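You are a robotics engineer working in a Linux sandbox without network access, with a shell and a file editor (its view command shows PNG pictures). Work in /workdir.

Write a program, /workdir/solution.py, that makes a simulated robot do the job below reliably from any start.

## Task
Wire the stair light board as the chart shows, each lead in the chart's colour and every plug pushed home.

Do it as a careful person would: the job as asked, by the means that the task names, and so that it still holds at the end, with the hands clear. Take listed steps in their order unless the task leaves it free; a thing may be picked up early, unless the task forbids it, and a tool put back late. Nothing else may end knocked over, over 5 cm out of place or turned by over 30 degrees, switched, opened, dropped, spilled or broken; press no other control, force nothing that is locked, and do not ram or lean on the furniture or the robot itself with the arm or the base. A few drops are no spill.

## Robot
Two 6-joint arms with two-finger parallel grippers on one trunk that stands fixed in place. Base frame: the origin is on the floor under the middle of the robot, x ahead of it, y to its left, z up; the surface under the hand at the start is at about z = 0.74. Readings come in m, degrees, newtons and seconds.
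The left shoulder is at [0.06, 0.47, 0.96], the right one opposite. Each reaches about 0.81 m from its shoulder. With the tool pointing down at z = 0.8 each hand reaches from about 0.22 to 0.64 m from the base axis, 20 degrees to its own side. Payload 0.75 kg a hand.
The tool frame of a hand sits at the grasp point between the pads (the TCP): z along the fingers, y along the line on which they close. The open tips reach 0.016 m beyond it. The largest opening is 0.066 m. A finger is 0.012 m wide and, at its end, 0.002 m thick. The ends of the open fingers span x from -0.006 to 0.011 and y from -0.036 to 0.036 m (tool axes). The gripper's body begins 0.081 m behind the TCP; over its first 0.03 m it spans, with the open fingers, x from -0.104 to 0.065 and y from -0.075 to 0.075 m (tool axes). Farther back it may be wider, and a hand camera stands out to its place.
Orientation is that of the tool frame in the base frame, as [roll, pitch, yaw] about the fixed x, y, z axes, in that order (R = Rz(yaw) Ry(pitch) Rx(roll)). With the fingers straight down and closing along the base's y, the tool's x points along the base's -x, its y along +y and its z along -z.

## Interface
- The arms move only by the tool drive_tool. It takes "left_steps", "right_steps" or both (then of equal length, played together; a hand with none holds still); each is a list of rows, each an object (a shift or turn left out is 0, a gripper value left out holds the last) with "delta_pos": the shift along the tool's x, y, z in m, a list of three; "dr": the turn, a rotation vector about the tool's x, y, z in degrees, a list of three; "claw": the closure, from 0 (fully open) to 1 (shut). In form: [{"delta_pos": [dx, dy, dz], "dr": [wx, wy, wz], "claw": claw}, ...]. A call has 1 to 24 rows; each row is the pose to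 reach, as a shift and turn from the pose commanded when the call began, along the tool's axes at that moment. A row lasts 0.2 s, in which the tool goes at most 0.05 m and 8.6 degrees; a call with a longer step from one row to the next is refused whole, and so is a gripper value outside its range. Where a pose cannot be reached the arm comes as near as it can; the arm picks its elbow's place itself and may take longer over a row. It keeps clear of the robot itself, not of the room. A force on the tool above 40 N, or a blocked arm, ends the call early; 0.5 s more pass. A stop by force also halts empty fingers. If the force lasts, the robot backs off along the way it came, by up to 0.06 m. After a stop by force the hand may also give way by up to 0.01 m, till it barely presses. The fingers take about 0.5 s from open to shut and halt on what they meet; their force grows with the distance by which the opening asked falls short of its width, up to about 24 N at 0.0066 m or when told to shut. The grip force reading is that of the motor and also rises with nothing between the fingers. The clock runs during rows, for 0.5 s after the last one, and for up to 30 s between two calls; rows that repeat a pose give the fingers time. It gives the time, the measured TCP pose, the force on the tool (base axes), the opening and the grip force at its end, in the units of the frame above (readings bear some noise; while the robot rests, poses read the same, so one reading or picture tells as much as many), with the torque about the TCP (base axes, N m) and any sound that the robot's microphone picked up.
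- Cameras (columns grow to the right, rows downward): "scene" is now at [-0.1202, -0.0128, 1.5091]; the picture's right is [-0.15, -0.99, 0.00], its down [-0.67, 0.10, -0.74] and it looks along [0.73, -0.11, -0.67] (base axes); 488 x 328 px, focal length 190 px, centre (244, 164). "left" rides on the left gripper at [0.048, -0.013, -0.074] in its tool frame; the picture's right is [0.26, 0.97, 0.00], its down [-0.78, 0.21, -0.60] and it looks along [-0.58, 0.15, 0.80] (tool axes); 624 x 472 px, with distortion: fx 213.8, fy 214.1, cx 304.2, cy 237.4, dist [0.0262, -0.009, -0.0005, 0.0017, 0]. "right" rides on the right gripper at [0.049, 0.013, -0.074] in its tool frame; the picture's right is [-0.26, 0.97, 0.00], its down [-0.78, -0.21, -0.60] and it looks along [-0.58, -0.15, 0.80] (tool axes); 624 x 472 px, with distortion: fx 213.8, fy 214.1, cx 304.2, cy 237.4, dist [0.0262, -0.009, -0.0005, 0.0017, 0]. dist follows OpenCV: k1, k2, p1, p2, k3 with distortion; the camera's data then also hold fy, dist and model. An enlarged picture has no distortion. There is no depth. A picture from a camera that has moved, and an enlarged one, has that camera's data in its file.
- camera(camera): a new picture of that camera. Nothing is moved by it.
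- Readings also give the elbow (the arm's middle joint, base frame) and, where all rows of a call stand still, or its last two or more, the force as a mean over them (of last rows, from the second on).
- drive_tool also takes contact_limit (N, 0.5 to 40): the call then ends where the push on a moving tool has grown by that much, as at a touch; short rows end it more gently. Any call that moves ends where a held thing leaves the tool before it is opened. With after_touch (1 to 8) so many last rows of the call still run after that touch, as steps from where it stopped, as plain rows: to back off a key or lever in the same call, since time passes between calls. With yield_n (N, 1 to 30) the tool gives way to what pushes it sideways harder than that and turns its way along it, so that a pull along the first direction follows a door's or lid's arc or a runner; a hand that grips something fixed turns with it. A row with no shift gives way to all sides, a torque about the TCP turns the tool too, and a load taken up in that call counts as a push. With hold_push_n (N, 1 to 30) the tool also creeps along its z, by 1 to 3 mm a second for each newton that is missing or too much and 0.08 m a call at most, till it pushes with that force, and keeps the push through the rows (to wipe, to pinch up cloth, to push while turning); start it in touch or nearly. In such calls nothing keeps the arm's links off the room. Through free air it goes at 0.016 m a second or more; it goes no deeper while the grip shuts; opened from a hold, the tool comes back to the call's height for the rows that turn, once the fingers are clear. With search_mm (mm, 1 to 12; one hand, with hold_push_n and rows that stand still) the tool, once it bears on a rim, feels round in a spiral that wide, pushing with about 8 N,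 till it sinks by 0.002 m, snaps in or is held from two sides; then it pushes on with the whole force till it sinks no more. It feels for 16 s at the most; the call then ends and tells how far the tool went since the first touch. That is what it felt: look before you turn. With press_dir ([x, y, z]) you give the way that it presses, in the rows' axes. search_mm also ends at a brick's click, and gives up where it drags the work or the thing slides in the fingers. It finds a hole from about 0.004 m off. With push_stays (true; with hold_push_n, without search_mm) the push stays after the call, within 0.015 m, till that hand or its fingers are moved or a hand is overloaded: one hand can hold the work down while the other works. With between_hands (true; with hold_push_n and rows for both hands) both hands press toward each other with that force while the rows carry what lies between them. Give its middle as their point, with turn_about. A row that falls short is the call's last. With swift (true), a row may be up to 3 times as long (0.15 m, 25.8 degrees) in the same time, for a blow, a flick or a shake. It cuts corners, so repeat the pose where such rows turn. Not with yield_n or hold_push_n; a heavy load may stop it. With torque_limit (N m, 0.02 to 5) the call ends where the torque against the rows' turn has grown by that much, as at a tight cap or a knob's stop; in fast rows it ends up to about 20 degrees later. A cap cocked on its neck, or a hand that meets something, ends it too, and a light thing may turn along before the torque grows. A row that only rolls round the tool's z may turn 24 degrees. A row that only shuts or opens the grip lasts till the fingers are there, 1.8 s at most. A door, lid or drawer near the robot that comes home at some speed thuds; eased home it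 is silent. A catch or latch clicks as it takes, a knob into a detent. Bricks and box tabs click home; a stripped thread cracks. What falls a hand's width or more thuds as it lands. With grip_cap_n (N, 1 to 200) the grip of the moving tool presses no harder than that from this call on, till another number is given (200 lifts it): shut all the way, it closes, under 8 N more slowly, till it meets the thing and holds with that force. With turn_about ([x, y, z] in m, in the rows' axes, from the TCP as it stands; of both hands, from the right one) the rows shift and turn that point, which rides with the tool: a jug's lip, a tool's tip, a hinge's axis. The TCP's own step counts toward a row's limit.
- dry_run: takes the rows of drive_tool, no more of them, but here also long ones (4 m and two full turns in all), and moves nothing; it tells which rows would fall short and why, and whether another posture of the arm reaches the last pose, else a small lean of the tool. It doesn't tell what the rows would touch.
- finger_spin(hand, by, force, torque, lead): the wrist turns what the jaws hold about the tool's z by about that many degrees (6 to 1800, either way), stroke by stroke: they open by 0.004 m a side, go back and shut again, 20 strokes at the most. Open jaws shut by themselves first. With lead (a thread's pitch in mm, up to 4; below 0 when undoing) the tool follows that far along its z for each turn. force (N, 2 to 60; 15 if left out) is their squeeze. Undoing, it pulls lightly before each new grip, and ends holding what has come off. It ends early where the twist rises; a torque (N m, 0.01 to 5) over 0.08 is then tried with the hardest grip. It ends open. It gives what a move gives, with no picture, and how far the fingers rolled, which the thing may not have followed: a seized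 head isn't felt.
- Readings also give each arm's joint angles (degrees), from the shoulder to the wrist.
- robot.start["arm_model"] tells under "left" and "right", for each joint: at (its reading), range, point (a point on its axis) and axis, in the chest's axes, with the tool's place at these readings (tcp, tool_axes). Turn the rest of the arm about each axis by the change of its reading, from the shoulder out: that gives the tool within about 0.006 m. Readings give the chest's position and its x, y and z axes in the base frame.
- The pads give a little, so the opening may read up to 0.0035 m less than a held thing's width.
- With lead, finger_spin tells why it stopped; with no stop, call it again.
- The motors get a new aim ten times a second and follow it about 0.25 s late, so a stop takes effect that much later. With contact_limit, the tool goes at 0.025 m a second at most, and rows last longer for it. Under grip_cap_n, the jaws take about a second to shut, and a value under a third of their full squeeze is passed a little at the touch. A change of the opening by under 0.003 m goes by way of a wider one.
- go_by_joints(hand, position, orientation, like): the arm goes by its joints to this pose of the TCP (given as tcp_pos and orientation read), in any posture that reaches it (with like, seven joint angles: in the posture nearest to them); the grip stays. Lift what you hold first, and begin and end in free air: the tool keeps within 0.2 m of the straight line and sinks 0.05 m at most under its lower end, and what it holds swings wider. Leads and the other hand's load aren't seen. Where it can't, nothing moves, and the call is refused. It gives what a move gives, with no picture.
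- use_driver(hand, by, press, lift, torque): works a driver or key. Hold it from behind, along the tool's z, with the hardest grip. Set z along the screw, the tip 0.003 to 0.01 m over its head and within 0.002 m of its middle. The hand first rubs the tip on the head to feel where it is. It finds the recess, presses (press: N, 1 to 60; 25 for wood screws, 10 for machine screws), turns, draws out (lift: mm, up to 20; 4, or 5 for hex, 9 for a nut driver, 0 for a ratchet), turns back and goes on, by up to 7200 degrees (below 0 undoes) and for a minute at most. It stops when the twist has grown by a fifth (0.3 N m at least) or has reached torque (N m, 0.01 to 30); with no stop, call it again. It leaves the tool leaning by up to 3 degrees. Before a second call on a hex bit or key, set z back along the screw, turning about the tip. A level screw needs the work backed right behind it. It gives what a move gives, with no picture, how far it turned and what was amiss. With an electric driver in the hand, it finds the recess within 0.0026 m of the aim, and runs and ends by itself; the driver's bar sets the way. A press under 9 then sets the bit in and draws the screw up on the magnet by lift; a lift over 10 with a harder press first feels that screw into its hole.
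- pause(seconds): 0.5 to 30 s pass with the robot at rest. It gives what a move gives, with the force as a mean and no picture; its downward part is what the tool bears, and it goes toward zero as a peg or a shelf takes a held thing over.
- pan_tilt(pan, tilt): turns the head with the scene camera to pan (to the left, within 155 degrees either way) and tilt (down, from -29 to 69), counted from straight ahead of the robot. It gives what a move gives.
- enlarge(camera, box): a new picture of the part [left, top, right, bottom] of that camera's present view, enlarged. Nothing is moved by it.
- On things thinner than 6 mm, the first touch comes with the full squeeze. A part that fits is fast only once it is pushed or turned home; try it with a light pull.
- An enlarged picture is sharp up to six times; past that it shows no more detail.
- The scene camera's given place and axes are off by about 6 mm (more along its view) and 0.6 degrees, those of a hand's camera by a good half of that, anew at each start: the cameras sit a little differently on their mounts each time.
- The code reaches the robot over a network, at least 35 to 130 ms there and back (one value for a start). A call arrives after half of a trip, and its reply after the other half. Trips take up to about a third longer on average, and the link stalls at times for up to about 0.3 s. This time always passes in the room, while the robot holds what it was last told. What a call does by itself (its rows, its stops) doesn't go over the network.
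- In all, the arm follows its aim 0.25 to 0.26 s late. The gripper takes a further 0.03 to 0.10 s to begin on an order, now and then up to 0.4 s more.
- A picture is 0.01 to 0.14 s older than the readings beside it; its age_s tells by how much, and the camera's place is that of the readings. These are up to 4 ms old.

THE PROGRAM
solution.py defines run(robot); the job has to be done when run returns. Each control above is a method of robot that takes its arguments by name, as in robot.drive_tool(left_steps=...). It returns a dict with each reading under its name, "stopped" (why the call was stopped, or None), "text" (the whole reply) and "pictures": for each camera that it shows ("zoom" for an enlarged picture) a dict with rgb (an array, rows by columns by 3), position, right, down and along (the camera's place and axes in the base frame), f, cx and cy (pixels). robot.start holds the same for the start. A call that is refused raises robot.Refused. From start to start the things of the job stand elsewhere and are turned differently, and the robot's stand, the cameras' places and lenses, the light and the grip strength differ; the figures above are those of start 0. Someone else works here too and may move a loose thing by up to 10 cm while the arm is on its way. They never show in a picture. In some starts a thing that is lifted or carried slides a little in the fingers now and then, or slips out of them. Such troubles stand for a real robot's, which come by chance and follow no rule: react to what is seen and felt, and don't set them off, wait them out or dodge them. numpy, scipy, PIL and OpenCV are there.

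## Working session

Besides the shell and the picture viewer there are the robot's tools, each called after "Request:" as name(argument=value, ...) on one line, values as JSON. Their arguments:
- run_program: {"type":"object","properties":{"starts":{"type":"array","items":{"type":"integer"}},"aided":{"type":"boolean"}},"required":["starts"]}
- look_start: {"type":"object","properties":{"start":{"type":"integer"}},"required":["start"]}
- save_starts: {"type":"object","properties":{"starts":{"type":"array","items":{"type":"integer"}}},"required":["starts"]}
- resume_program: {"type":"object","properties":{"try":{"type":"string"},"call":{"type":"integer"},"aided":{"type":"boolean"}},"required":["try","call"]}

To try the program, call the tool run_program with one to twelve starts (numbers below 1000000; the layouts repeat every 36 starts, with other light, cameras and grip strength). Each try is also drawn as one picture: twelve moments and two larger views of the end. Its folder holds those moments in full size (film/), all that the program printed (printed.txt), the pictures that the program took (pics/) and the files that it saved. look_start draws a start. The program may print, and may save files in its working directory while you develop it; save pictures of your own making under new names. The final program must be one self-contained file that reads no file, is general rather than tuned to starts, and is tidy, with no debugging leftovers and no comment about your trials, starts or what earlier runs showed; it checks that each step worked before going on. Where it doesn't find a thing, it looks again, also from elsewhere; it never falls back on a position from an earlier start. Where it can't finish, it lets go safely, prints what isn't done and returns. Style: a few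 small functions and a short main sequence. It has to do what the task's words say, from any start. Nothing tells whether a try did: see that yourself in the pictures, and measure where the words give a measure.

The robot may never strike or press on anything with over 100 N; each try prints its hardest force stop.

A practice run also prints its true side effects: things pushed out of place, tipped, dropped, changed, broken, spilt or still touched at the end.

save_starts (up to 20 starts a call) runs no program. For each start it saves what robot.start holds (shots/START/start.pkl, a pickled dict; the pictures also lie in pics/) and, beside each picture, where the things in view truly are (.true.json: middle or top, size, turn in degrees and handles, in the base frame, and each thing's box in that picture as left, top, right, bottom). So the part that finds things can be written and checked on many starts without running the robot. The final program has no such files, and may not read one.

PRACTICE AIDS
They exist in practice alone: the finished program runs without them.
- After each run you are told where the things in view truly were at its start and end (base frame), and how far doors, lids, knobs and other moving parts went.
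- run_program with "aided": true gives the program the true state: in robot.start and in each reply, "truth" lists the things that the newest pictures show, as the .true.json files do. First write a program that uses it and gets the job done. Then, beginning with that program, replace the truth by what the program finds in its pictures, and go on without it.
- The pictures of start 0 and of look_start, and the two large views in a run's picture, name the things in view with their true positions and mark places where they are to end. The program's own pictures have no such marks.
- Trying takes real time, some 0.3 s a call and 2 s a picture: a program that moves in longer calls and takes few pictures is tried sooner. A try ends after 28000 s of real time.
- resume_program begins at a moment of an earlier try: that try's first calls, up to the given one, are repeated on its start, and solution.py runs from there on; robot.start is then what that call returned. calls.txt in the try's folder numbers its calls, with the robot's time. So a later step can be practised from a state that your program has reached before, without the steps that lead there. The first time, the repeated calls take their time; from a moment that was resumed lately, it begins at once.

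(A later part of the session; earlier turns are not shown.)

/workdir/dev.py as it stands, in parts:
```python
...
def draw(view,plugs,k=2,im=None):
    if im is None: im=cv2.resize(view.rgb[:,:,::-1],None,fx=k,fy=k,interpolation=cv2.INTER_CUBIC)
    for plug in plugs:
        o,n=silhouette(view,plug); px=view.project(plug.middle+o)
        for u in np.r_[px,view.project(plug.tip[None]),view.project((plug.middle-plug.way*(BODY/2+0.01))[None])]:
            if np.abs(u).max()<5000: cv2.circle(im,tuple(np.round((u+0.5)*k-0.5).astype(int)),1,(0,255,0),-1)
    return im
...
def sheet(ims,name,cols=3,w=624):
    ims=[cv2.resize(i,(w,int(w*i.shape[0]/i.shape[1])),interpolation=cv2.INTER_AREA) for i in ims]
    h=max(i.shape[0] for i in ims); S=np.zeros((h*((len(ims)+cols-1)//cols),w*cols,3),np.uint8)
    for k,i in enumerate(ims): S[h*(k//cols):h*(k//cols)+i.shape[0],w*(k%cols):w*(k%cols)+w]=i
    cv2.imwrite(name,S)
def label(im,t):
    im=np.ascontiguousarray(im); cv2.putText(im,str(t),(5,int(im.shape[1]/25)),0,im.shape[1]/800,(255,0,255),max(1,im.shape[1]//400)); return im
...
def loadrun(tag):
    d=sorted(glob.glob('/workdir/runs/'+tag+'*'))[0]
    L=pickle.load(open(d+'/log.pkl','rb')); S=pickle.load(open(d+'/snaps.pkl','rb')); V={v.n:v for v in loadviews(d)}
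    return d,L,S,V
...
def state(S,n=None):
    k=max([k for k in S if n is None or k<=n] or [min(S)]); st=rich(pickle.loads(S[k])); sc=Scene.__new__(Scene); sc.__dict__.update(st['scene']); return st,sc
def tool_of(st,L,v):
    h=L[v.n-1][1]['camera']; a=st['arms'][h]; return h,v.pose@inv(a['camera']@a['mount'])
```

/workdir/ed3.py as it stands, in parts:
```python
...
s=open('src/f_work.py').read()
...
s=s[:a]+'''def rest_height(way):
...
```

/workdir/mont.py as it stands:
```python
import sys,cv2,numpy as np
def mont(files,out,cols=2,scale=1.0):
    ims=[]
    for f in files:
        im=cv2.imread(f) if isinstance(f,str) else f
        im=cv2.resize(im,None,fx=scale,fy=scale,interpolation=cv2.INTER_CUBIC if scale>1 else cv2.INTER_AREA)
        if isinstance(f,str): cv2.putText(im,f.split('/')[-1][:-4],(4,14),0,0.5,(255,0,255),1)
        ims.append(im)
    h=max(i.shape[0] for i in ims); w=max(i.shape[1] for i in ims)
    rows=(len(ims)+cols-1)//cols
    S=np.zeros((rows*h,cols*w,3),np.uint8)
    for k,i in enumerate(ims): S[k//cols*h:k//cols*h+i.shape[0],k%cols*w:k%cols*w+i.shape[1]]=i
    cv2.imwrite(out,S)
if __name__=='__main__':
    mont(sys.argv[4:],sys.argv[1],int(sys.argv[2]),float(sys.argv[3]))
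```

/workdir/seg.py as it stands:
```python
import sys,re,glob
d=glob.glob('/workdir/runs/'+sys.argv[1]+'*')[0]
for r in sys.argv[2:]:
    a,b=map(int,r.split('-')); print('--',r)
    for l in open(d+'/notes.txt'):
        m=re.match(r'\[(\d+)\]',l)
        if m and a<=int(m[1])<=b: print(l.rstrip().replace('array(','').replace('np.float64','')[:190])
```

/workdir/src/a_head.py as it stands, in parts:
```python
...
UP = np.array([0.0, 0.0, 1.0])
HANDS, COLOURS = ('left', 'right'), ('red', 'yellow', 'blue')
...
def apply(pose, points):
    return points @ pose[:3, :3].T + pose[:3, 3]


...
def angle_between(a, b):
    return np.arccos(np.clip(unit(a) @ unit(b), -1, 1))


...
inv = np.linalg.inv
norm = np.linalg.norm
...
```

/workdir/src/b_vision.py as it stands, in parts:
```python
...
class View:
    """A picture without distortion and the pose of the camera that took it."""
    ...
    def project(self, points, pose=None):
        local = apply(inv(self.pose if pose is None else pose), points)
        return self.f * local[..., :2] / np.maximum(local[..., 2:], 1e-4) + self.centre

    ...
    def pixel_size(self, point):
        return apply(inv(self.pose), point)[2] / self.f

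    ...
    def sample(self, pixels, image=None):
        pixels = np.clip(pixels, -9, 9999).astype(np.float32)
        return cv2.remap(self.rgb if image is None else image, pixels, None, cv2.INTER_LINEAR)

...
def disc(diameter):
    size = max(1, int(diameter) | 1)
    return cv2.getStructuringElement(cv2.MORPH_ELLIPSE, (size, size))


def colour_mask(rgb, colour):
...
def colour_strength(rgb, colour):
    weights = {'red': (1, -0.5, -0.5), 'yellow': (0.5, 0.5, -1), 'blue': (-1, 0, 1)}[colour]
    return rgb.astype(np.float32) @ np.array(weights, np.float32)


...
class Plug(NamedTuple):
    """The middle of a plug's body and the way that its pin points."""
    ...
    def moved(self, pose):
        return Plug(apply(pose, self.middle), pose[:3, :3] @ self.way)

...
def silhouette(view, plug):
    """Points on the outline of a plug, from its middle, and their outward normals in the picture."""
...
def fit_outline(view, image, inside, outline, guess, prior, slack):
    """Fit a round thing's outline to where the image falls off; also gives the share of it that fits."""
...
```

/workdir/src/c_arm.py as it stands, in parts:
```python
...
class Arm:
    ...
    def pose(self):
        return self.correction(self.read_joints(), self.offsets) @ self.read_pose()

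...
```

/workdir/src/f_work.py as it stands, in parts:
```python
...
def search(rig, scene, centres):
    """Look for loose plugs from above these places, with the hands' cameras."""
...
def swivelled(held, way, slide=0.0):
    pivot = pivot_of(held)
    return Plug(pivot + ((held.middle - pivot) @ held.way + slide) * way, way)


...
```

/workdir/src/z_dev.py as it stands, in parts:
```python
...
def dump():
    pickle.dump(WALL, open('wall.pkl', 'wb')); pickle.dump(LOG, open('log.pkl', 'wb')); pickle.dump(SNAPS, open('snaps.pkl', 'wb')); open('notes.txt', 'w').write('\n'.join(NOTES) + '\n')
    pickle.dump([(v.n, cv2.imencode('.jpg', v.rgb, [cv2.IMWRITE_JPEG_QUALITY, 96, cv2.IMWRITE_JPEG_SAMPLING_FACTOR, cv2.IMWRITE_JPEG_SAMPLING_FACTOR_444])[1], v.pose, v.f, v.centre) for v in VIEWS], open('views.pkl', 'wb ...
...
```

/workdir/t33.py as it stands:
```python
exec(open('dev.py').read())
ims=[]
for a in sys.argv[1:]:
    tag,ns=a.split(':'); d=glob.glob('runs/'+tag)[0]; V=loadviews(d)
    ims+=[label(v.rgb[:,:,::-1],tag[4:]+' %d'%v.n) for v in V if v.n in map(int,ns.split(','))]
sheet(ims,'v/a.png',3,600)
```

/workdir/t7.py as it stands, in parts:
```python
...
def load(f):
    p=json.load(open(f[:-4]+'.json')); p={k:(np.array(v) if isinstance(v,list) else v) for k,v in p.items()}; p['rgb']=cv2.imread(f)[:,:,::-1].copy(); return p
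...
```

```bash
cd /workdir && python3 t33.py 024_start19:236,248,252,291,338 024_start10:432,447,461,551; python3 seg.py 024_start19 228-240;  python3 seg.py 024_start10 405-423 535-580 | cut -c1-110
```

```text
-- 228-240
[231] at grasp [-0.4 -0.5 -1.4]
[232] gripped 0.0106 [ 6.7  0.  14.8] th 80 piv [ 4.9 -3.5]
[235] held [ 3.  -1.3 15.9] th 77 piv [ 1.8 -5.2] [0.62, 0.61, 0.6, 0.71, 0.42, 0.8, 0.4, 0.45, 0.25, 0.49, 0.49, 0.43, 0.23, 0.75, 0.41, 0.83, 0.42, 0.48] TRUE d[   7. -100.   20.] z0.789 t
[235] socket [ 0.6  0.4 -0.4] 0.98 tip [ 3.6  3.7 12. ]
[237] over [-0.2  0.3  2.3] [-0.1 -1.  -0. ]
[238] set in [-0.1  1.4 -1.3] TRUE d[   3. -100.    8.] z0.789 tilt 1/37
[239] set in [ 0.2  2.  -1.6] TRUE d[  3. -99.   8.] z0.789 tilt 1/37
[240] set in [ 0.4  2.1 -1.6] TRUE d[  3. -99.   8.] z0.789 tilt 1/37
-- 405-423
[405] held [ 5.5  0.8 14. ] th 73 piv [ 3.9 -2.4] [0.55, 0.43, 0.54, 0.47, 0.46, 0.67, 0.45, 0.5, 0.23, 0.25, 
[405] socket [-0.5 -1.3 -0.3] 1.0 tip [ 4.8  5.3 10.8]
[406] over [0.2 0.9 2.9] [-0.8 -0.6 -0. ]
[407] set in [-0.8  0.4 -2.2] TRUE d[ -9. -41.   8.] z0.789 tilt 1/18
[408] set in [ 0.   1.1 -2.3] TRUE d[ -8. -41.   8.] z0.789 tilt 1/18
[409] set in [ 0.3  1.3 -2.3] TRUE d[ -8. -41.   8.] z0.789 tilt 1/17
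[414] vaulted 1.2
[415] held [ 5.6  0.8 13.6] th 75 piv [ 3.8 -2.2] [0.46, 0.52, 0.55, 0.65, 0.61, 0.61, 0.38, 0.38, 0.34, 0.45,
[415] stood [-7.6 -7.1 -2.1] 20.0
[416] pull 0 [-1.  -1.8  3.8] [1.6, 4.0, -7.5]
[417] pull 4 [ 0.2  1.3 13.2] [-1.3, 0.4, -6.9]
[419] held [ 4.8  0.7 14.6] th 73 piv [ 3.4 -3.3] [0.57, 0.39, 0.59, 0.49, 0.47, 0.56, 0.48, 0.44, 0.4, 0.33, 
[419] socket [-0.4 -0.1  0. ] 0.63 tip [ 3.5  1.1 13.8]
[423] over [0.5 1.2 2.8] [-0.8 -0.6 -0. ]
-- 535-580
[535] held [ 7.5  0.6 14.5] th 80 piv [ 5.6 -3. ] [0.53, 0.56, 0.57, 0.41, 0.44, 0.55, 0.45, 0.45, 0.37, 0.4, 
[535] socket [-0.2 -1.3 -0.3] 0.98 tip [ 1.2  0.5 11. ]
[538] over [0.6 0.5 2.4] [-0.7 -0.7 -0. ]
[539] set in [ 2.6  1.  -0.9] TRUE d[ -21. -109.    8.] z0.789 tilt 0/25
[540] set in [ 2.4  0.8 -1.4] TRUE d[ -21. -109.    8.] z0.789 tilt 0/24
[541] set in [ 1.   0.4 -1.5] TRUE d[ -23. -110.    8.] z0.789 tilt 0/24
[547] vaulted -0.2
[548] held [ 4.9  0.7 15.1] th 58 piv [ 4.5 -2.6] [0.7, 0.68, 0.68, 0.62, 0.61, 0.61] TRUE d[ -32. -118.   10.
[548] stood [-1.5 -1.4 -1.8] 3.0
[549] push 1 [-0.2 -0.4 31.8] 1.6 [-0.2, 0.5, 8.4] TRUE d[ -31. -119.   10.] z0.789 tilt 0/1
[550] push 4 [ 0.3  0.4 31.4] 2.1 [-4.9, -5.3, 11.3] TRUE d[ -30. -118.    9.] z0.789 tilt 0/1
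[551] held [ 4.9  0.7 15.2] th 61 piv [ 4.4 -3. ] [0.58, 0.58, 0.54, 0.5, 0.6, 0.52, 0.49, 0.48, 0.23, 0.57, 0
[551] pushed False 2.1
[552] pull 0 [-0.9  1.2  5.9] [2.3, 3.8, -9.3]
[553] pull 4 [ 1.5  1.7 15.3] [2.3, 2.9, -8.5]
[554] held [ 4.5  0.6 16.1] th 59 piv [ 4.6 -3.7] [0.7, 0.66, 0.66] TRUE d[ -28. -115.   25.] z0.789 tilt 0/1
[554] socket [ 0.1 -0.1  0.1] 1.0 tip [ 2.1  2.6 13. ]
[555] over [1.6 0.7 4.8] [-0.7 -0.7 -0. ]
[556] set in [ 1.3 -0.5 -1.8] TRUE d[ -28. -118.   10.] z0.789 tilt 0/4
[557] set in [ 1.6 -0.2 -2.1] TRUE d[ -28. -117.    9.] z0.789 tilt 0/4
[558] set in [ 1.6 -0.3 -2.1] TRUE d[ -28. -117.    9.] z0.789 tilt 0/3
[558] stood [ 1.6 -0.3 -2.1] 3.0
[559] push 1 [ 2.4  0.2 31.9] 1.7 [3.5, 1.9, 5.6] TRUE d[ -28. -118.   10.] z0.789 tilt 0/1
[560] push 4 [ 2.5  0.3 31.5] 2.1 [-1.5, -2.7, 14.8] TRUE d[ -28. -118.    9.] z0.789 tilt 0/1
[561] held [ 4.5  0.5 16.1] th 60 piv [ 4.5 -3.8] [0.7, 0.68, 0.68] TRUE d[ -29. -118.   10.] z0.789 tilt 0/2
[561] pushed False 2.1
[562] pull 0 [-0.2 -0.   3.5] [1.6, 2.5, -8.7]
[563] pull 4 [ 1.4  0.6 10.5] [1.0, 0.5, -8.9]
[564] pull 10 [ 2.8  3.6 25.5] [1.0, 0.0, -9.1]
[566] held [ 4.6  0.6 15.9] th 59 piv [ 4.6 -3.5] [0.72, 0.7, 0.72] TRUE d[ -30. -116.   25.] z0.789 tilt 0/4
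[566] socket [ 0.2 -0.1 -0.3] 1.0 tip [-0.8  1.3 13.2]
[568] over [1.6 0.9 3.1] [-0.7 -0.7 -0. ]
[569] set in [ 1.3  1.6 -1.7] TRUE d[ -28. -116.   10.] z0.789 tilt 0/4
[570] set in [ 1.   2.2 -1.8] TRUE d[ -28. -115.    9.] z0.789 tilt 0/4
[571] set in [ 0.9  2.1 -2. ] TRUE d[ -28. -115.    9.] z0.789 tilt 0/4
[571] stood [ 0.9  2.1 -2. ] 4.0
[572] push 1 [ 2.4  2.9 30.9] 2.6 [1.6, 0.7, 6.4] TRUE d[ -28. -116.    9.] z0.789 tilt 0/1
[573] push 4 [ 2.5  2.6 30.7] 2.9 [2.2, 2.3, 10.1] TRUE d[ -28. -116.    8.] z0.789 tilt 0/1
[574] held [ 4.7  0.6 15.7] th 60 piv [ 4.5 -3.4] [0.61, 0.59, 0.59, 0.53, 0.52, 0.53, 0.55, 0.5, 0.17, 0.15, 
[574] pushed False 2.8
[575] pull 0 [-0.4  0.6  4.6] [2.8, 3.0, -8.9]
[576] pull 4 [ 1.8  2.1 14. ] [3.0, 0.9, -9.2]
[578] held [ 4.7  0.6 15.6] th 60 piv [ 4.4 -3.3] [0.67, 0.65, 0.66, 0.59, 0.56, 0.54, 0.54, 0.53, 0.21, 0.19,
[578] socket [-0.5 -0.1  0.2] 1.0 tip [-0.2 -0.3 11.1]
```

View /workdir/v/a.png

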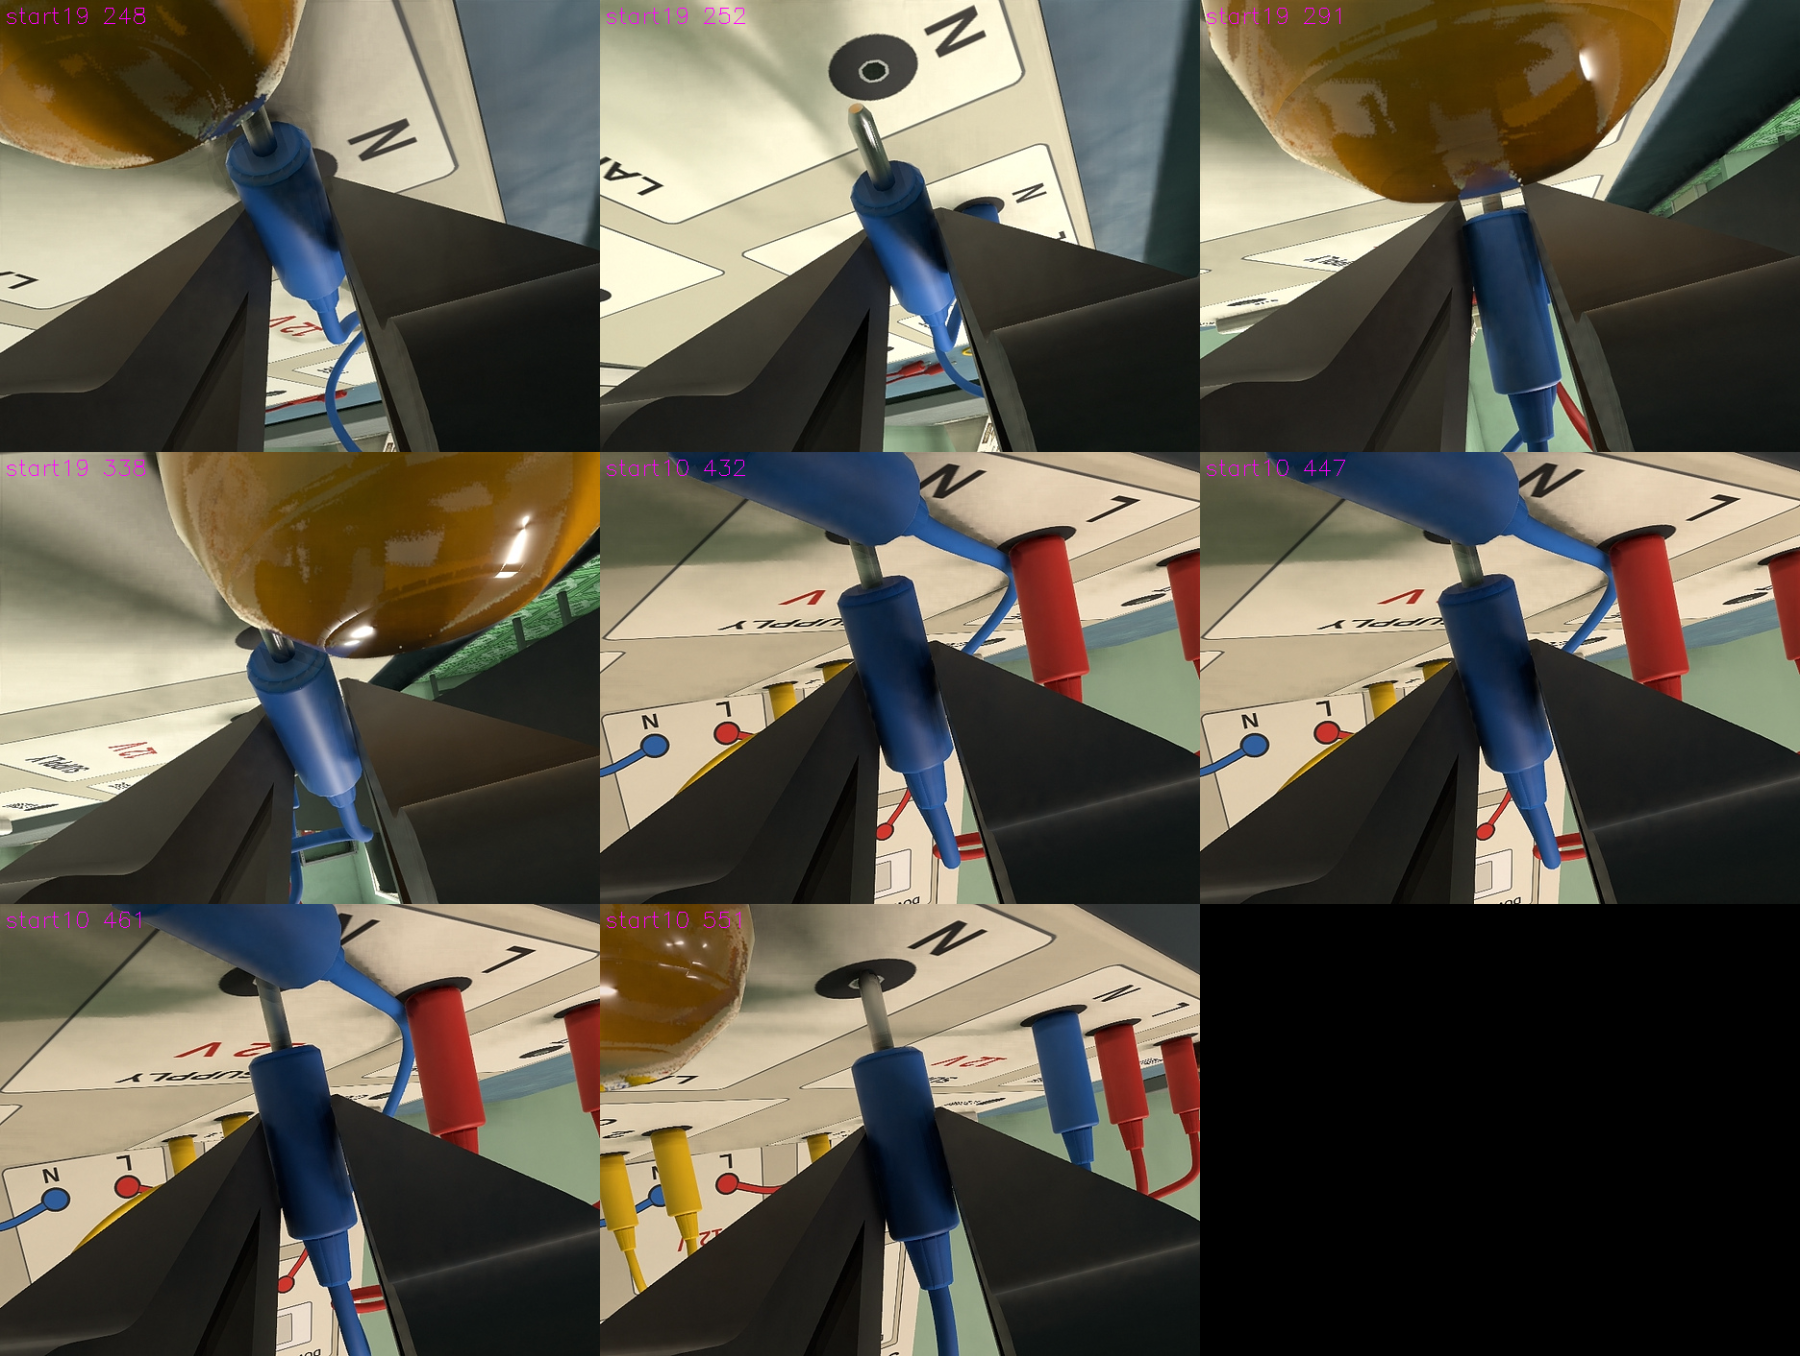

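```bash
cd /workdir && cat > t40.py <<'E'
import re,glob,sys,numpy as np
num=lambda s:[float(x) for x in re.findall(r'-?\d+\.?\d*',s)]
rows=[]
for d in sorted(sum((glob.glob('runs/'+t+'*') for t in sys.argv[1:]),[])):
    cur=None
    for l in open(d+'/notes.txt'):
        m=re.match(r'\[(\d+)\] (.*)',l)
        if not m: continue
        n,t=m[1],m[2]
        if t.startswith('PLAN'): plan=t
        if t.startswith('at grasp'): ag=num(t)
        if t.startswith('gripped'): g=num(t); cur=dict(tag=d[5:]+':'+n,ag=ag,g=g,plan=plan,held=[],stood=[],res=[],first=False); rows.append(cur)
        if not cur: continue
        if t.startswith('hang'): cur['first']=True
        if t.startswith('held'): v=num(t.split('TRUE')[0]); cur['held'].append(v[:6]+[max(v[6:])])
        if t.startswith('stood'): cur['stood'].append(num(t))
        if t.startswith('pushed'): cur['res'].append(t[7:])
        if t.startswith('TROUBLE'): cur['res'].append('T:'+t[8:40])
        if t.startswith('snap'): cur=None
ok=0;tot=0
for r in rows:
    if not r['held']: continue
    h=r['held'][0]; good=len(r['stood'])==1 and len(r['res'])==1 and r['res'][0].startswith('True'); tot+=1; ok+=good; r['good']=good
    sock=re.search(r'-> (.*?) \(',r['plan'])
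    if not good: print(r['tag'][1:],'1st' if r['first'] else '2nd',sock and sock[1],'ag',r['ag'][2],'g th%.0f %.1f'%(r['g'][4],r['g'][6]),'h y%.1f th%.0f %.1f %.1f s%.2f'%(h[1],h[3],h[4],h[5],h[6]),[s[3] for s in r['stood']],r['res'])
print(ok,tot)
R=[r for r in rows if r['held']]
for name,f in (('piv',lambda r:r['held'][0][5]),('gpiv',lambda r:r['g'][6]),('dpiv',lambda r:r['held'][0][5]-r['g'][6]),('ag',lambda r:r['ag'][2]),('share',lambda r:r['held'][0][6]),('th',lambda r:r['g'][4])):
    x=np.array([f(r) for r in R]); g=np.array([r['good'] for r in R]); o=np.argsort(x)
    print(name,[('%.1f'%x[p].mean(),'%.2f'%g[p].mean()) for p in np.array_split(o,6)])
E
python3 t40.py 023 024 | cut -c1-200
```

```text
23_start0:214 1st lamp N b45 sw0 ag 0.4 g th60 -2.6 h y-0.0 th59 4.8 -3.4 s0.95 [9.0, 6.0] ['True 15.2']
23_start0:463 1st downstairs COM b30 sw15 ag -0.4 g th80 -4.9 h y0.0 th78 6.0 -5.1 s0.94 [2.0] ['True 24.7', 'T:stopped in row 3 (left hand): th']
23_start16:465 1st upstairs COM b45 sw0 ag 0.3 g th40 0.8 h y0.3 th41 6.5 0.1 s0.85 [5.0, 7.0] ['False 1.6', 'True 15.4']
23_start22:256 2nd supply N b40 sw-15 ag 1.2 g th60 -2.6 h y0.1 th59 3.3 -3.2 s0.82 [10.0, 10.0] ['True 15.2']
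23_start22:419 2nd supply L b35 sw-30 ag -0.2 g th70 -0.1 h y0.1 th66 5.7 -0.8 s0.85 [12.0] ['T:the socket is not where it was s']
23_start22:540 2nd downstairs COM b55 sw-30 ag -0.2 g th80 0.2 h y0.4 th79 4.2 -0.3 s0.75 [7.0] ['False 0.3', 'T:the red plug has slipped in the ']
23_start8:95 2nd upstairs 1 b55 sw15 ag 0.9 g th101 -2.0 h y0.5 th100 5.3 -3.0 s0.94 [2.0] ['False 11.5']
23_start8:352 1st lamp N b40 sw15 ag 0.2 g th80 0.8 h y0.5 th73 3.5 0.0 s0.83 [46.0, 57.0] ['T:the blue plug has slipped in the']
24_start10:192 1st upstairs 2 b50 sw0 ag 0.3 g th70 0.6 h y-0.7 th96 -5.4 0.5 s0.42 [] ['T:the socket is not where it was s']
24_start10:399 1st supply N b55 sw-15 ag 0.3 g th80 -1.2 h y0.8 th73 3.9 -2.4 s0.67 [20.0, 19.0, 18.0, 6.0] ['False 1.8', 'T:the blue plug did not go into su']
24_start10:532 2nd lamp N b55 sw0 ag -1.2 g th80 -1.8 h y0.6 th80 5.6 -3.0 s0.57 [3.0, 3.0, 4.0, 4.0] ['False 2.1', 'False 2.1', 'False 2.8', 'True 15.7']
24_start19:143 1st supply N b40 sw15 ag -1.2 g th70 -2.3 h y-1.2 th70 4.2 -2.8 s0.78 [8.0, 3.0] ['False 10.1']
24_start19:232 2nd lamp N b40 sw15 ag -1.4 g th80 -3.5 h y-1.3 th77 1.8 -5.2 s0.83 [12.0] ['T:the blue plug was not made out b']
24_start19:276 2nd lamp N b55 sw30 ag -0.5 g th90 -0.6 h y-0.2 th90 1.0 -1.2 s0.55 [2.0] ['T:stopped in row 1 (right hand): t']
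24_start19:321 2nd lamp N b55 sw45 ag -1.2 g th91 -1.2 h y-1.5 th90 6.1 -2.6 s0.71 [] ['T:the blue plug was not made out b']
24_start25:522 2nd downstairs COM b55 sw-30 ag 0.8 g th80 0.5 h y1.1 th80 4.5 -0.8 s0.79 [13.0] ['T:the red plug has slipped in the ']
24_start29:236 1st fuse IN b50 sw0 ag 0.5 g th70 -1.3 h y-0.3 th105 1.3 -2.9 s0.72 [2.0] ['False 2.8', 'T:the red plug has slipped in the ']
24_start33:98 2nd downstairs 1 b55 sw-15 ag 0.6 g th100 0.2 h y0.8 th100 5.1 -1.8 s0.92 [35.0] ['T:the plug does not come out']
24_start33:341 1st supply N b55 sw15 ag 0.6 g th90 -1.0 h y0.6 th91 5.8 -2.5 s0.65 [15.0, 1.0] ['False -0.1', 'T:the blue plug has slipped in the']
112 131
piv [('-3.8', '0.77'), ('-2.7', '0.77'), ('-2.0', '0.91'), ('-1.5', '1.00'), ('-0.7', '0.82'), ('0.6', '0.86')]
gpiv [('-3.3', '0.86'), ('-2.0', '0.82'), ('-1.3', '0.86'), ('-0.6', '0.91'), ('0.3', '0.77'), ('1.1', '0.90')]
dpiv [('-1.8', '0.82'), ('-1.2', '0.77'), ('-0.8', '0.82'), ('-0.5', '0.82'), ('-0.3', '0.95'), ('0.4', '0.95')]
ag [('-0.9', '0.77'), ('-0.2', '0.86'), ('0.1', '0.95'), ('0.4', '0.82'), ('0.6', '0.82'), ('1.2', '0.90')]
share [('0.7', '0.59'), ('0.8', '0.82'), ('0.8', '0.91'), ('0.9', '0.95'), ('0.9', '0.86'), ('1.0', '1.00')]
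th [('53.2', '0.86'), ('69.5', '0.82'), ('73.2', '0.95'), ('80.0', '0.77'), ('84.1', '0.91'), ('95.4', '0.81')]
```

```bash
cd /workdir && cat > t41.py <<'E'
exec(open('dev.py').read())
import re
def cases(tags):
    out=[]
    for d in sorted(sum((glob.glob('runs/'+t+'*') for t in tags),[])):
        d,L,S,V=loadrun(d[5:]); st,sc=state(S); prev=None; fresh=False; colour=None
        for l in open(d+'/notes.txt'):
            m=re.match(r'\[(\d+)\] (gripped \S+|held) \[(.*?)\] th (\S+)',l)
            if 'vaulted' in l: kind='stood'
            if 'push' in l: kind='pushed'
            if 'pull' in l: kind='again'
            if not m: continue
            n=int(m[1]); th=np.radians(float(m[4])); p=Plug(np.array(m[3].split(),float)/1000,np.array([np.sin(th),0,np.cos(th)]))
            if m[2]!='held': prev=p; kind='fresh'; continue
            v=V[n]; h,T=tool_of(st,L,v); px=v.project(apply(T,p.middle)+np.outer(np.linspace(-.012,.012,9),T[:3,:3]@p.way))
            colour=COLOURS[int(np.argmax([colour_strength(v.sample(px[None]),c).mean()*(2 if c=='blue' else 1) for c in COLOURS]))]
            t=re.search(r'TRUE d\[(.*?)\] z\S+ tilt (\d+)/(\d+)',l); tilt=float(t[2]) if t and norm(np.array(t[1].split(),float))<16 else None
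            sh=max(map(float,re.search(r'\] \[([^\]]*)\]( TRUE|\s*$)',l)[1].split(',')))
            out.append(dict(tag=d[6:]+':%d'%n,v=v,T=T,hand=h,colour=colour,prev=prev,est=p,tilt=tilt,kind=kind,share=sh)); prev=p
    return out
if __name__=='__main__':
    C=cases(['021','023','024']); pickle.dump([{k:((v.rgb,v.pose,v.f,v.centre) if k=='v' else tuple(v) if isinstance(v,Plug) else v) for k,v in c.items()} for c in C],open('v/held.pkl','wb'))
    for col in COLOURS:
        s=np.array([c['share'] for c in C if c['colour']==col]); print(col,len(s),np.percentile(s,[5,25,50,75]))
E
python3 t41.py
cat > t42.py <<'E'
exec(open('dev.py').read())
def loadheld():
    C=pickle.load(open('v/held.pkl','rb'))
    for c in C:
        v=View.__new__(View); v.rgb,v.pose,v.f,v.centre=c['v']; c['v']=v; c['prev']=Plug(*c['prev']); c['est']=Plug(*c['est'])
    return C
if __name__=='__main__':
    C={c['tag']:c for c in loadheld()}; ims=[]
    for tag in sys.argv[1:]:
        c=C[tag]; v=c['v']; p=c['est'].moved(c['T'])
        rgb=v.rgb*(180/(v.rgb.max(axis=2,keepdims=True)+np.float32(30)))
        s=np.clip(colour_strength(rgb,c['colour'])+100,0,255).astype(np.uint8); m=colour_mask(rgb,c['colour'])
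        a=draw(v,[p],1); b=cv2.cvtColor(s,8); b[...,2]=np.where(m,b[...,2]*0.6,b[...,2])
        x,y=v.project(p.middle).astype(int); box=np.s_[max(0,y-170):y+170,max(0,x-110):x+110]
        ims+=[label(a[box],tag[1:]),b[box]]
    sheet(ims,'v/a.png',6,300)
E
python3 t42.py 24_start33:347 24_start33:359 24_start10:405 24_start10:432 24_start10:535 24_start19:235 24_start19:291 24_start10:551 24_start25:$(grep -m1 -E '^\[52[3-9]\] held' runs/024_start25/notes.txt | cut -c2-4)
```

```text
red 217 [0.69 0.8  0.86 0.93]
yellow 131 [0.745 0.84  0.9   0.94 ]
blue 81 [0.51 0.65 0.75 0.82]Traceback (most recent call last):
  File "/workdir/t42.py", line 10, in <module>
    c=C[tag]; v=c['v']; p=c['est'].moved(c['T'])
      ~^^^^^
KeyError: '24_start33:347'
```

View /workdir/v/a.png

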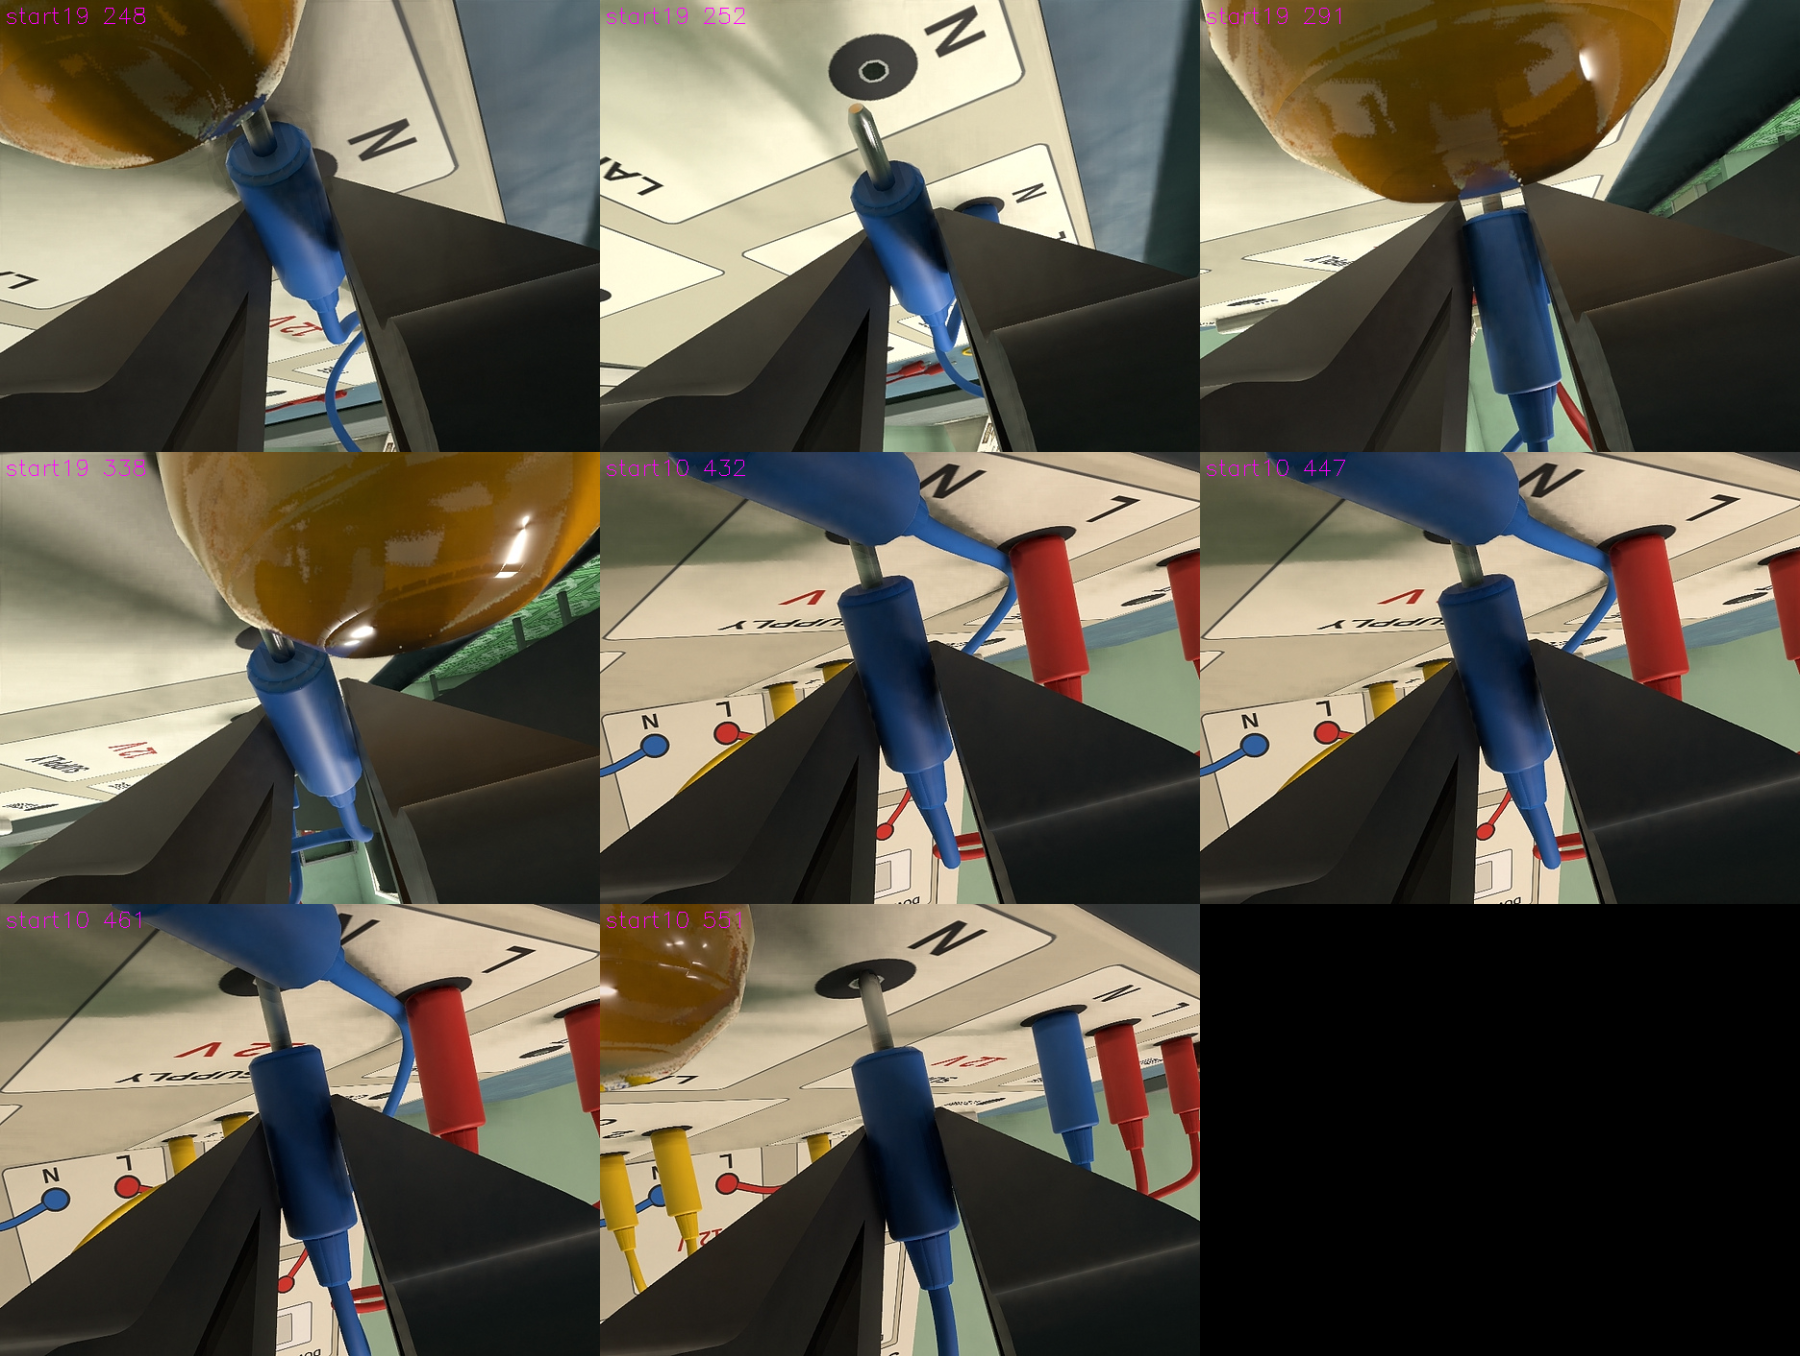

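```bash
cd /workdir && sed -i "s/tag=d\[6:\]+/tag=os.path.basename(d)[1:]+/" t41.py && python3 t41.py >/dev/null && python3 t42.py 24_start33:347 24_start33:359 24_start10:405 24_start10:432 24_start10:535 24_start19:235 24_start19:291 24_start10:551 24_start25:$(grep -m1 -E '^\[52[3-9]\] held' runs/024_start25/notes.txt | cut -c2-4) && echo ok
```

```text
ok
```

View /workdir/v/a.png

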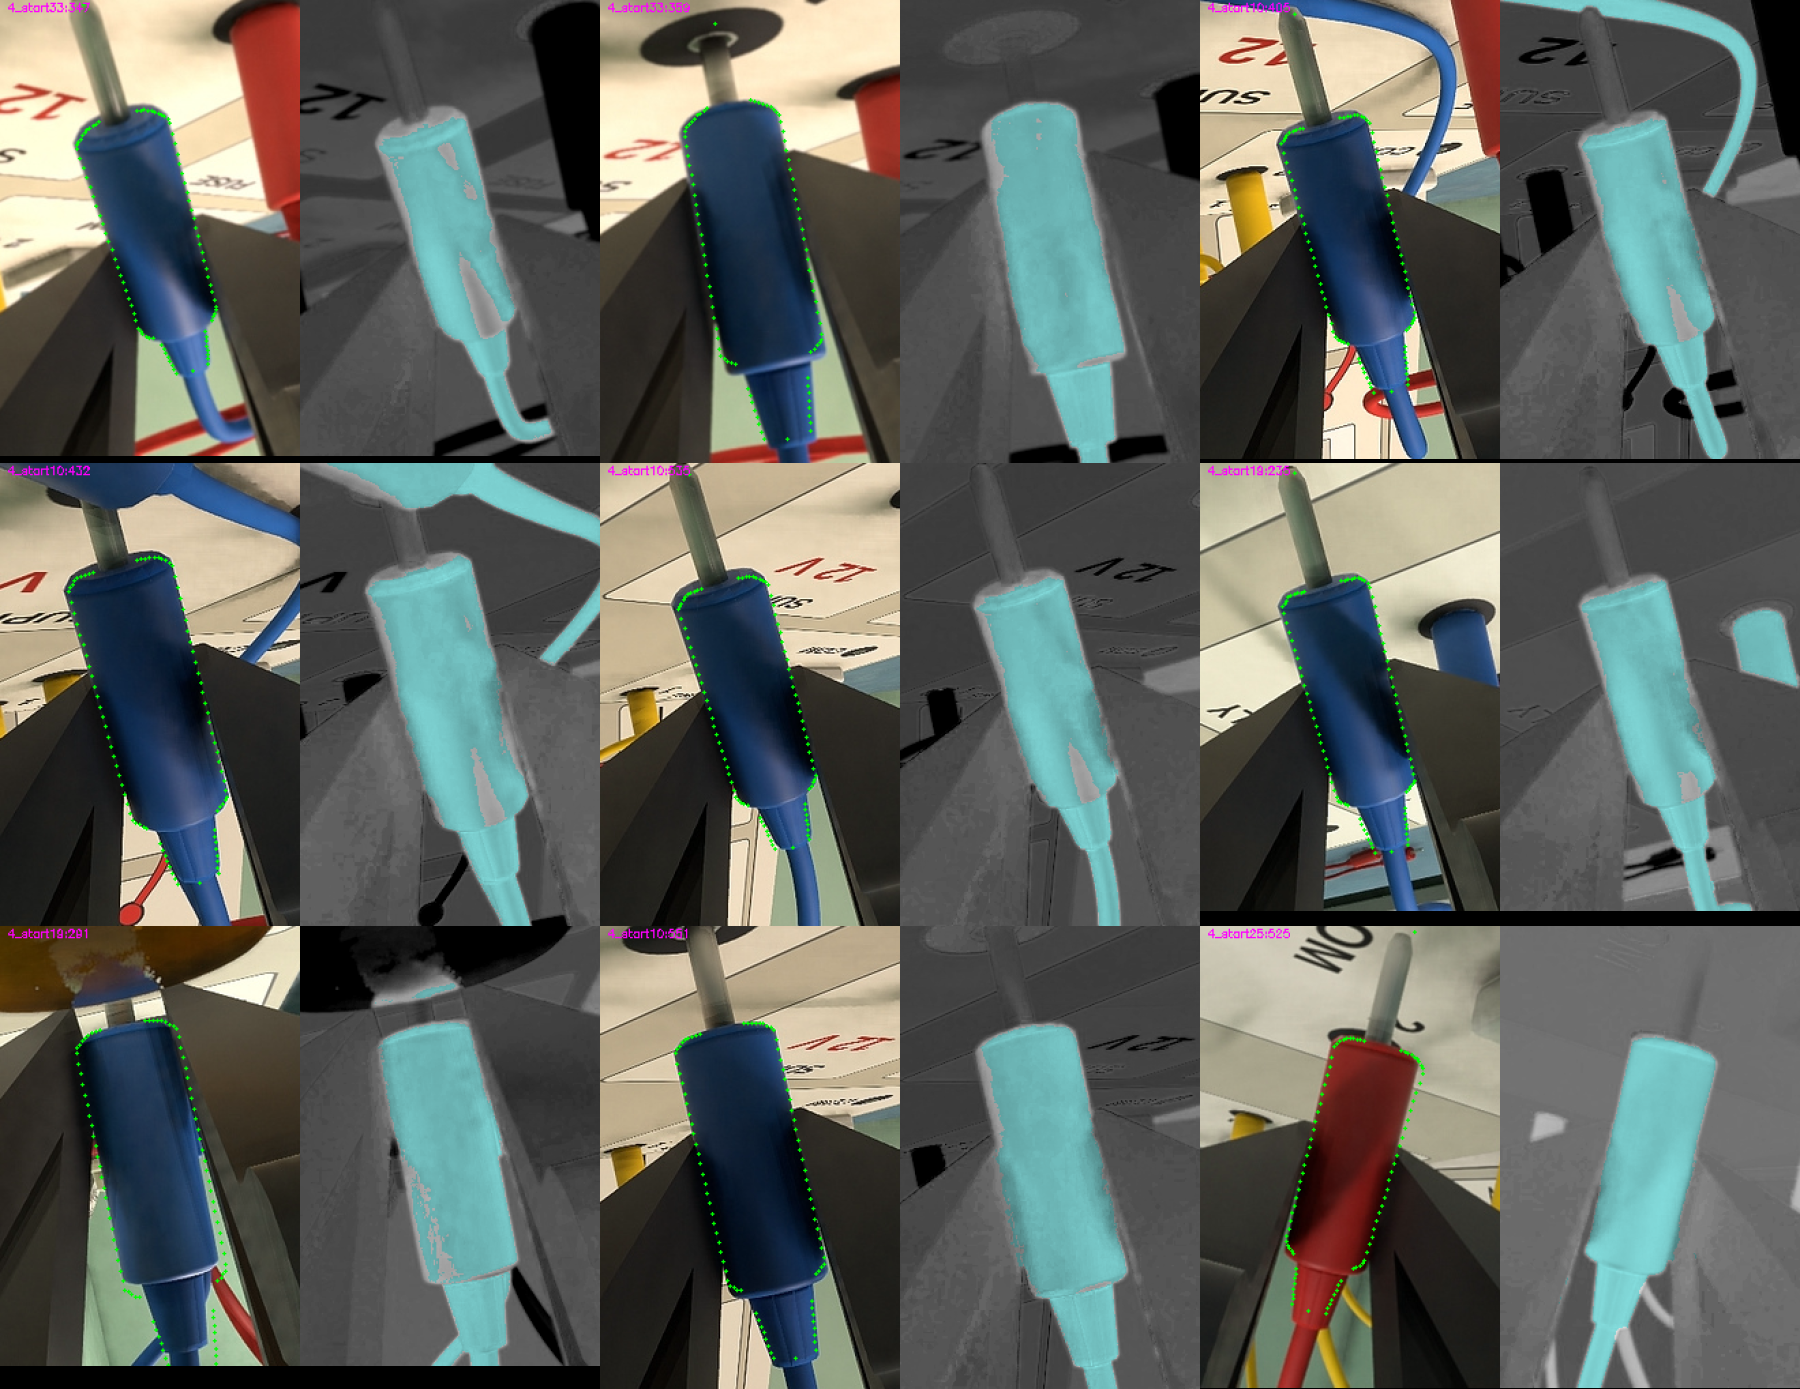

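```bash
cd /workdir && cat > t43.py <<'E'
exec(open('t42.py').read().split("if __name__")[0])
from multiprocessing import Pool
C=loadheld()
MODE=sys.argv[1]
def fit_plug(view, colour, guess, prior, tool=None):
    def outline(plug):
        points, normals = silhouette(view, plug)
        local, eye = apply(inv(tool), plug.middle + points), apply(inv(tool), view.pose[:3, 3])
        x, y, z = np.linspace(local, (local + eye) / 2, 20).T
        hidden = np.any((np.abs(y) > 0.0056) & (z < 0.017) & (np.abs(x - 0.0025) < 0.0113 - 0.13 * z), axis=1)
        return points[~hidden], normals[~hidden]
    if not hasattr(view,'cache'):
        rgb = view.rgb * (180 / (view.rgb.max(axis=2, keepdims=True) + np.float32(30)))
        s=colour_strength(rgb, colour); m=colour_mask(rgb, colour)
        if MODE=='old': inside=m
        if MODE=='dil': inside=cv2.dilate(m,disc(0.002/view.pixel_size(guess.middle)))
        if MODE=='loose': inside=s>25
        if MODE=='both': inside=(s>20)&cv2.dilate(m,disc(0.004/view.pixel_size(guess.middle)))
        if MODE=='clip': inside=(s>20)&cv2.dilate(m,disc(0.004/view.pixel_size(guess.middle))); s=np.minimum(s,0.7*np.median(s[m>0]))
        view.cache=s.astype(np.float32),inside.astype(np.float32)
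    return fit_outline(view, *view.cache, outline, guess, prior, 0.004)
def one(i):
    c=C[i]; view,tool=c['v'],c['T']
    def fit_from(guess, play, handicap):
        def prior(fit):
            held = fit.moved(inv(tool))
            return [held.middle[1] / 0.001, held.way[1] / 0.02, np.cross(guess.way, held.way)[1] / play,
                    np.cross(guess.way, held.middle - guess.middle)[1] / 0.0006]
        fit, share = fit_plug(view, c['colour'], guess.moved(tool), prior, tool)
        return share - handicap, fit.moved(inv(tool))
    g=c['prev'] if c['kind']=='fresh' else c['est']
    sh,h=max([fit_from(swivelled(g,g.way,s),0.04,5*abs(s)) for s in (0,0.004,-0.004)],key=lambda r:r[0])
    err=np.nan if c['tilt'] is None or c['tilt']<8 else np.degrees(angle_between(tool[:3,:3]@h.way,-UP))-c['tilt']
    return sh,err,np.degrees(np.arctan2(h.way[0],h.way[2]))
idx=[i for i,c in enumerate(C) if c['kind'] in('fresh','again') or c['colour']=='blue']
with Pool(2) as p: R=np.array(p.map(one,idx))
for col in COLOURS:
    k=np.array([C[i]['colour']==col for i in idx]); e=R[k,1]; e=e[~np.isnan(e)]
    print(MODE,col,k.sum(),'share',np.percentile(R[k,0],[5,25,50]).round(2),'err',len(e),np.percentile(e,[5,25,50,75,95]).round(1))
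E
for m in old dil loose both clip; do python3 t43.py $m; done
```

```text
old red 112 share [0.71 0.8  0.88] err 96 [-6.7 -3.5 -2.3 -1.   2. ]
old yellow 66 share [0.73 0.86 0.92] err 66 [-4.2 -2.7 -2.1 -1.4 -0.9]
old blue 81 share [0.53 0.65 0.74] err 6 [-3.4 -2.  -1.6 -0.9  0. ]
dil red 112 share [0.66 0.81 0.89] err 96 [-7.3 -3.  -1.8 -1.   2.7]
dil yellow 66 share [0.73 0.86 0.92] err 66 [-4.2 -2.7 -2.  -1.4 -0.8]
dil blue 81 share [0.6  0.77 0.84] err 6 [-4.1 -3.  -2.  -1.6 -1.5]
loose red 112 share [0.67 0.81 0.89] err 96 [-6.7 -3.  -1.9 -1.   2.7]
loose yellow 66 share [0.72 0.86 0.92] err 66 [-4.2 -2.7 -2.  -1.4 -0.8]
loose blue 81 share [0.6  0.78 0.84] err 6 [-3.3 -3.  -2.1 -1.8 -1.5]
Still running in the background as job /tmp/bash_jobs.1000/949b8d1c42b3 (pid 6493).
```

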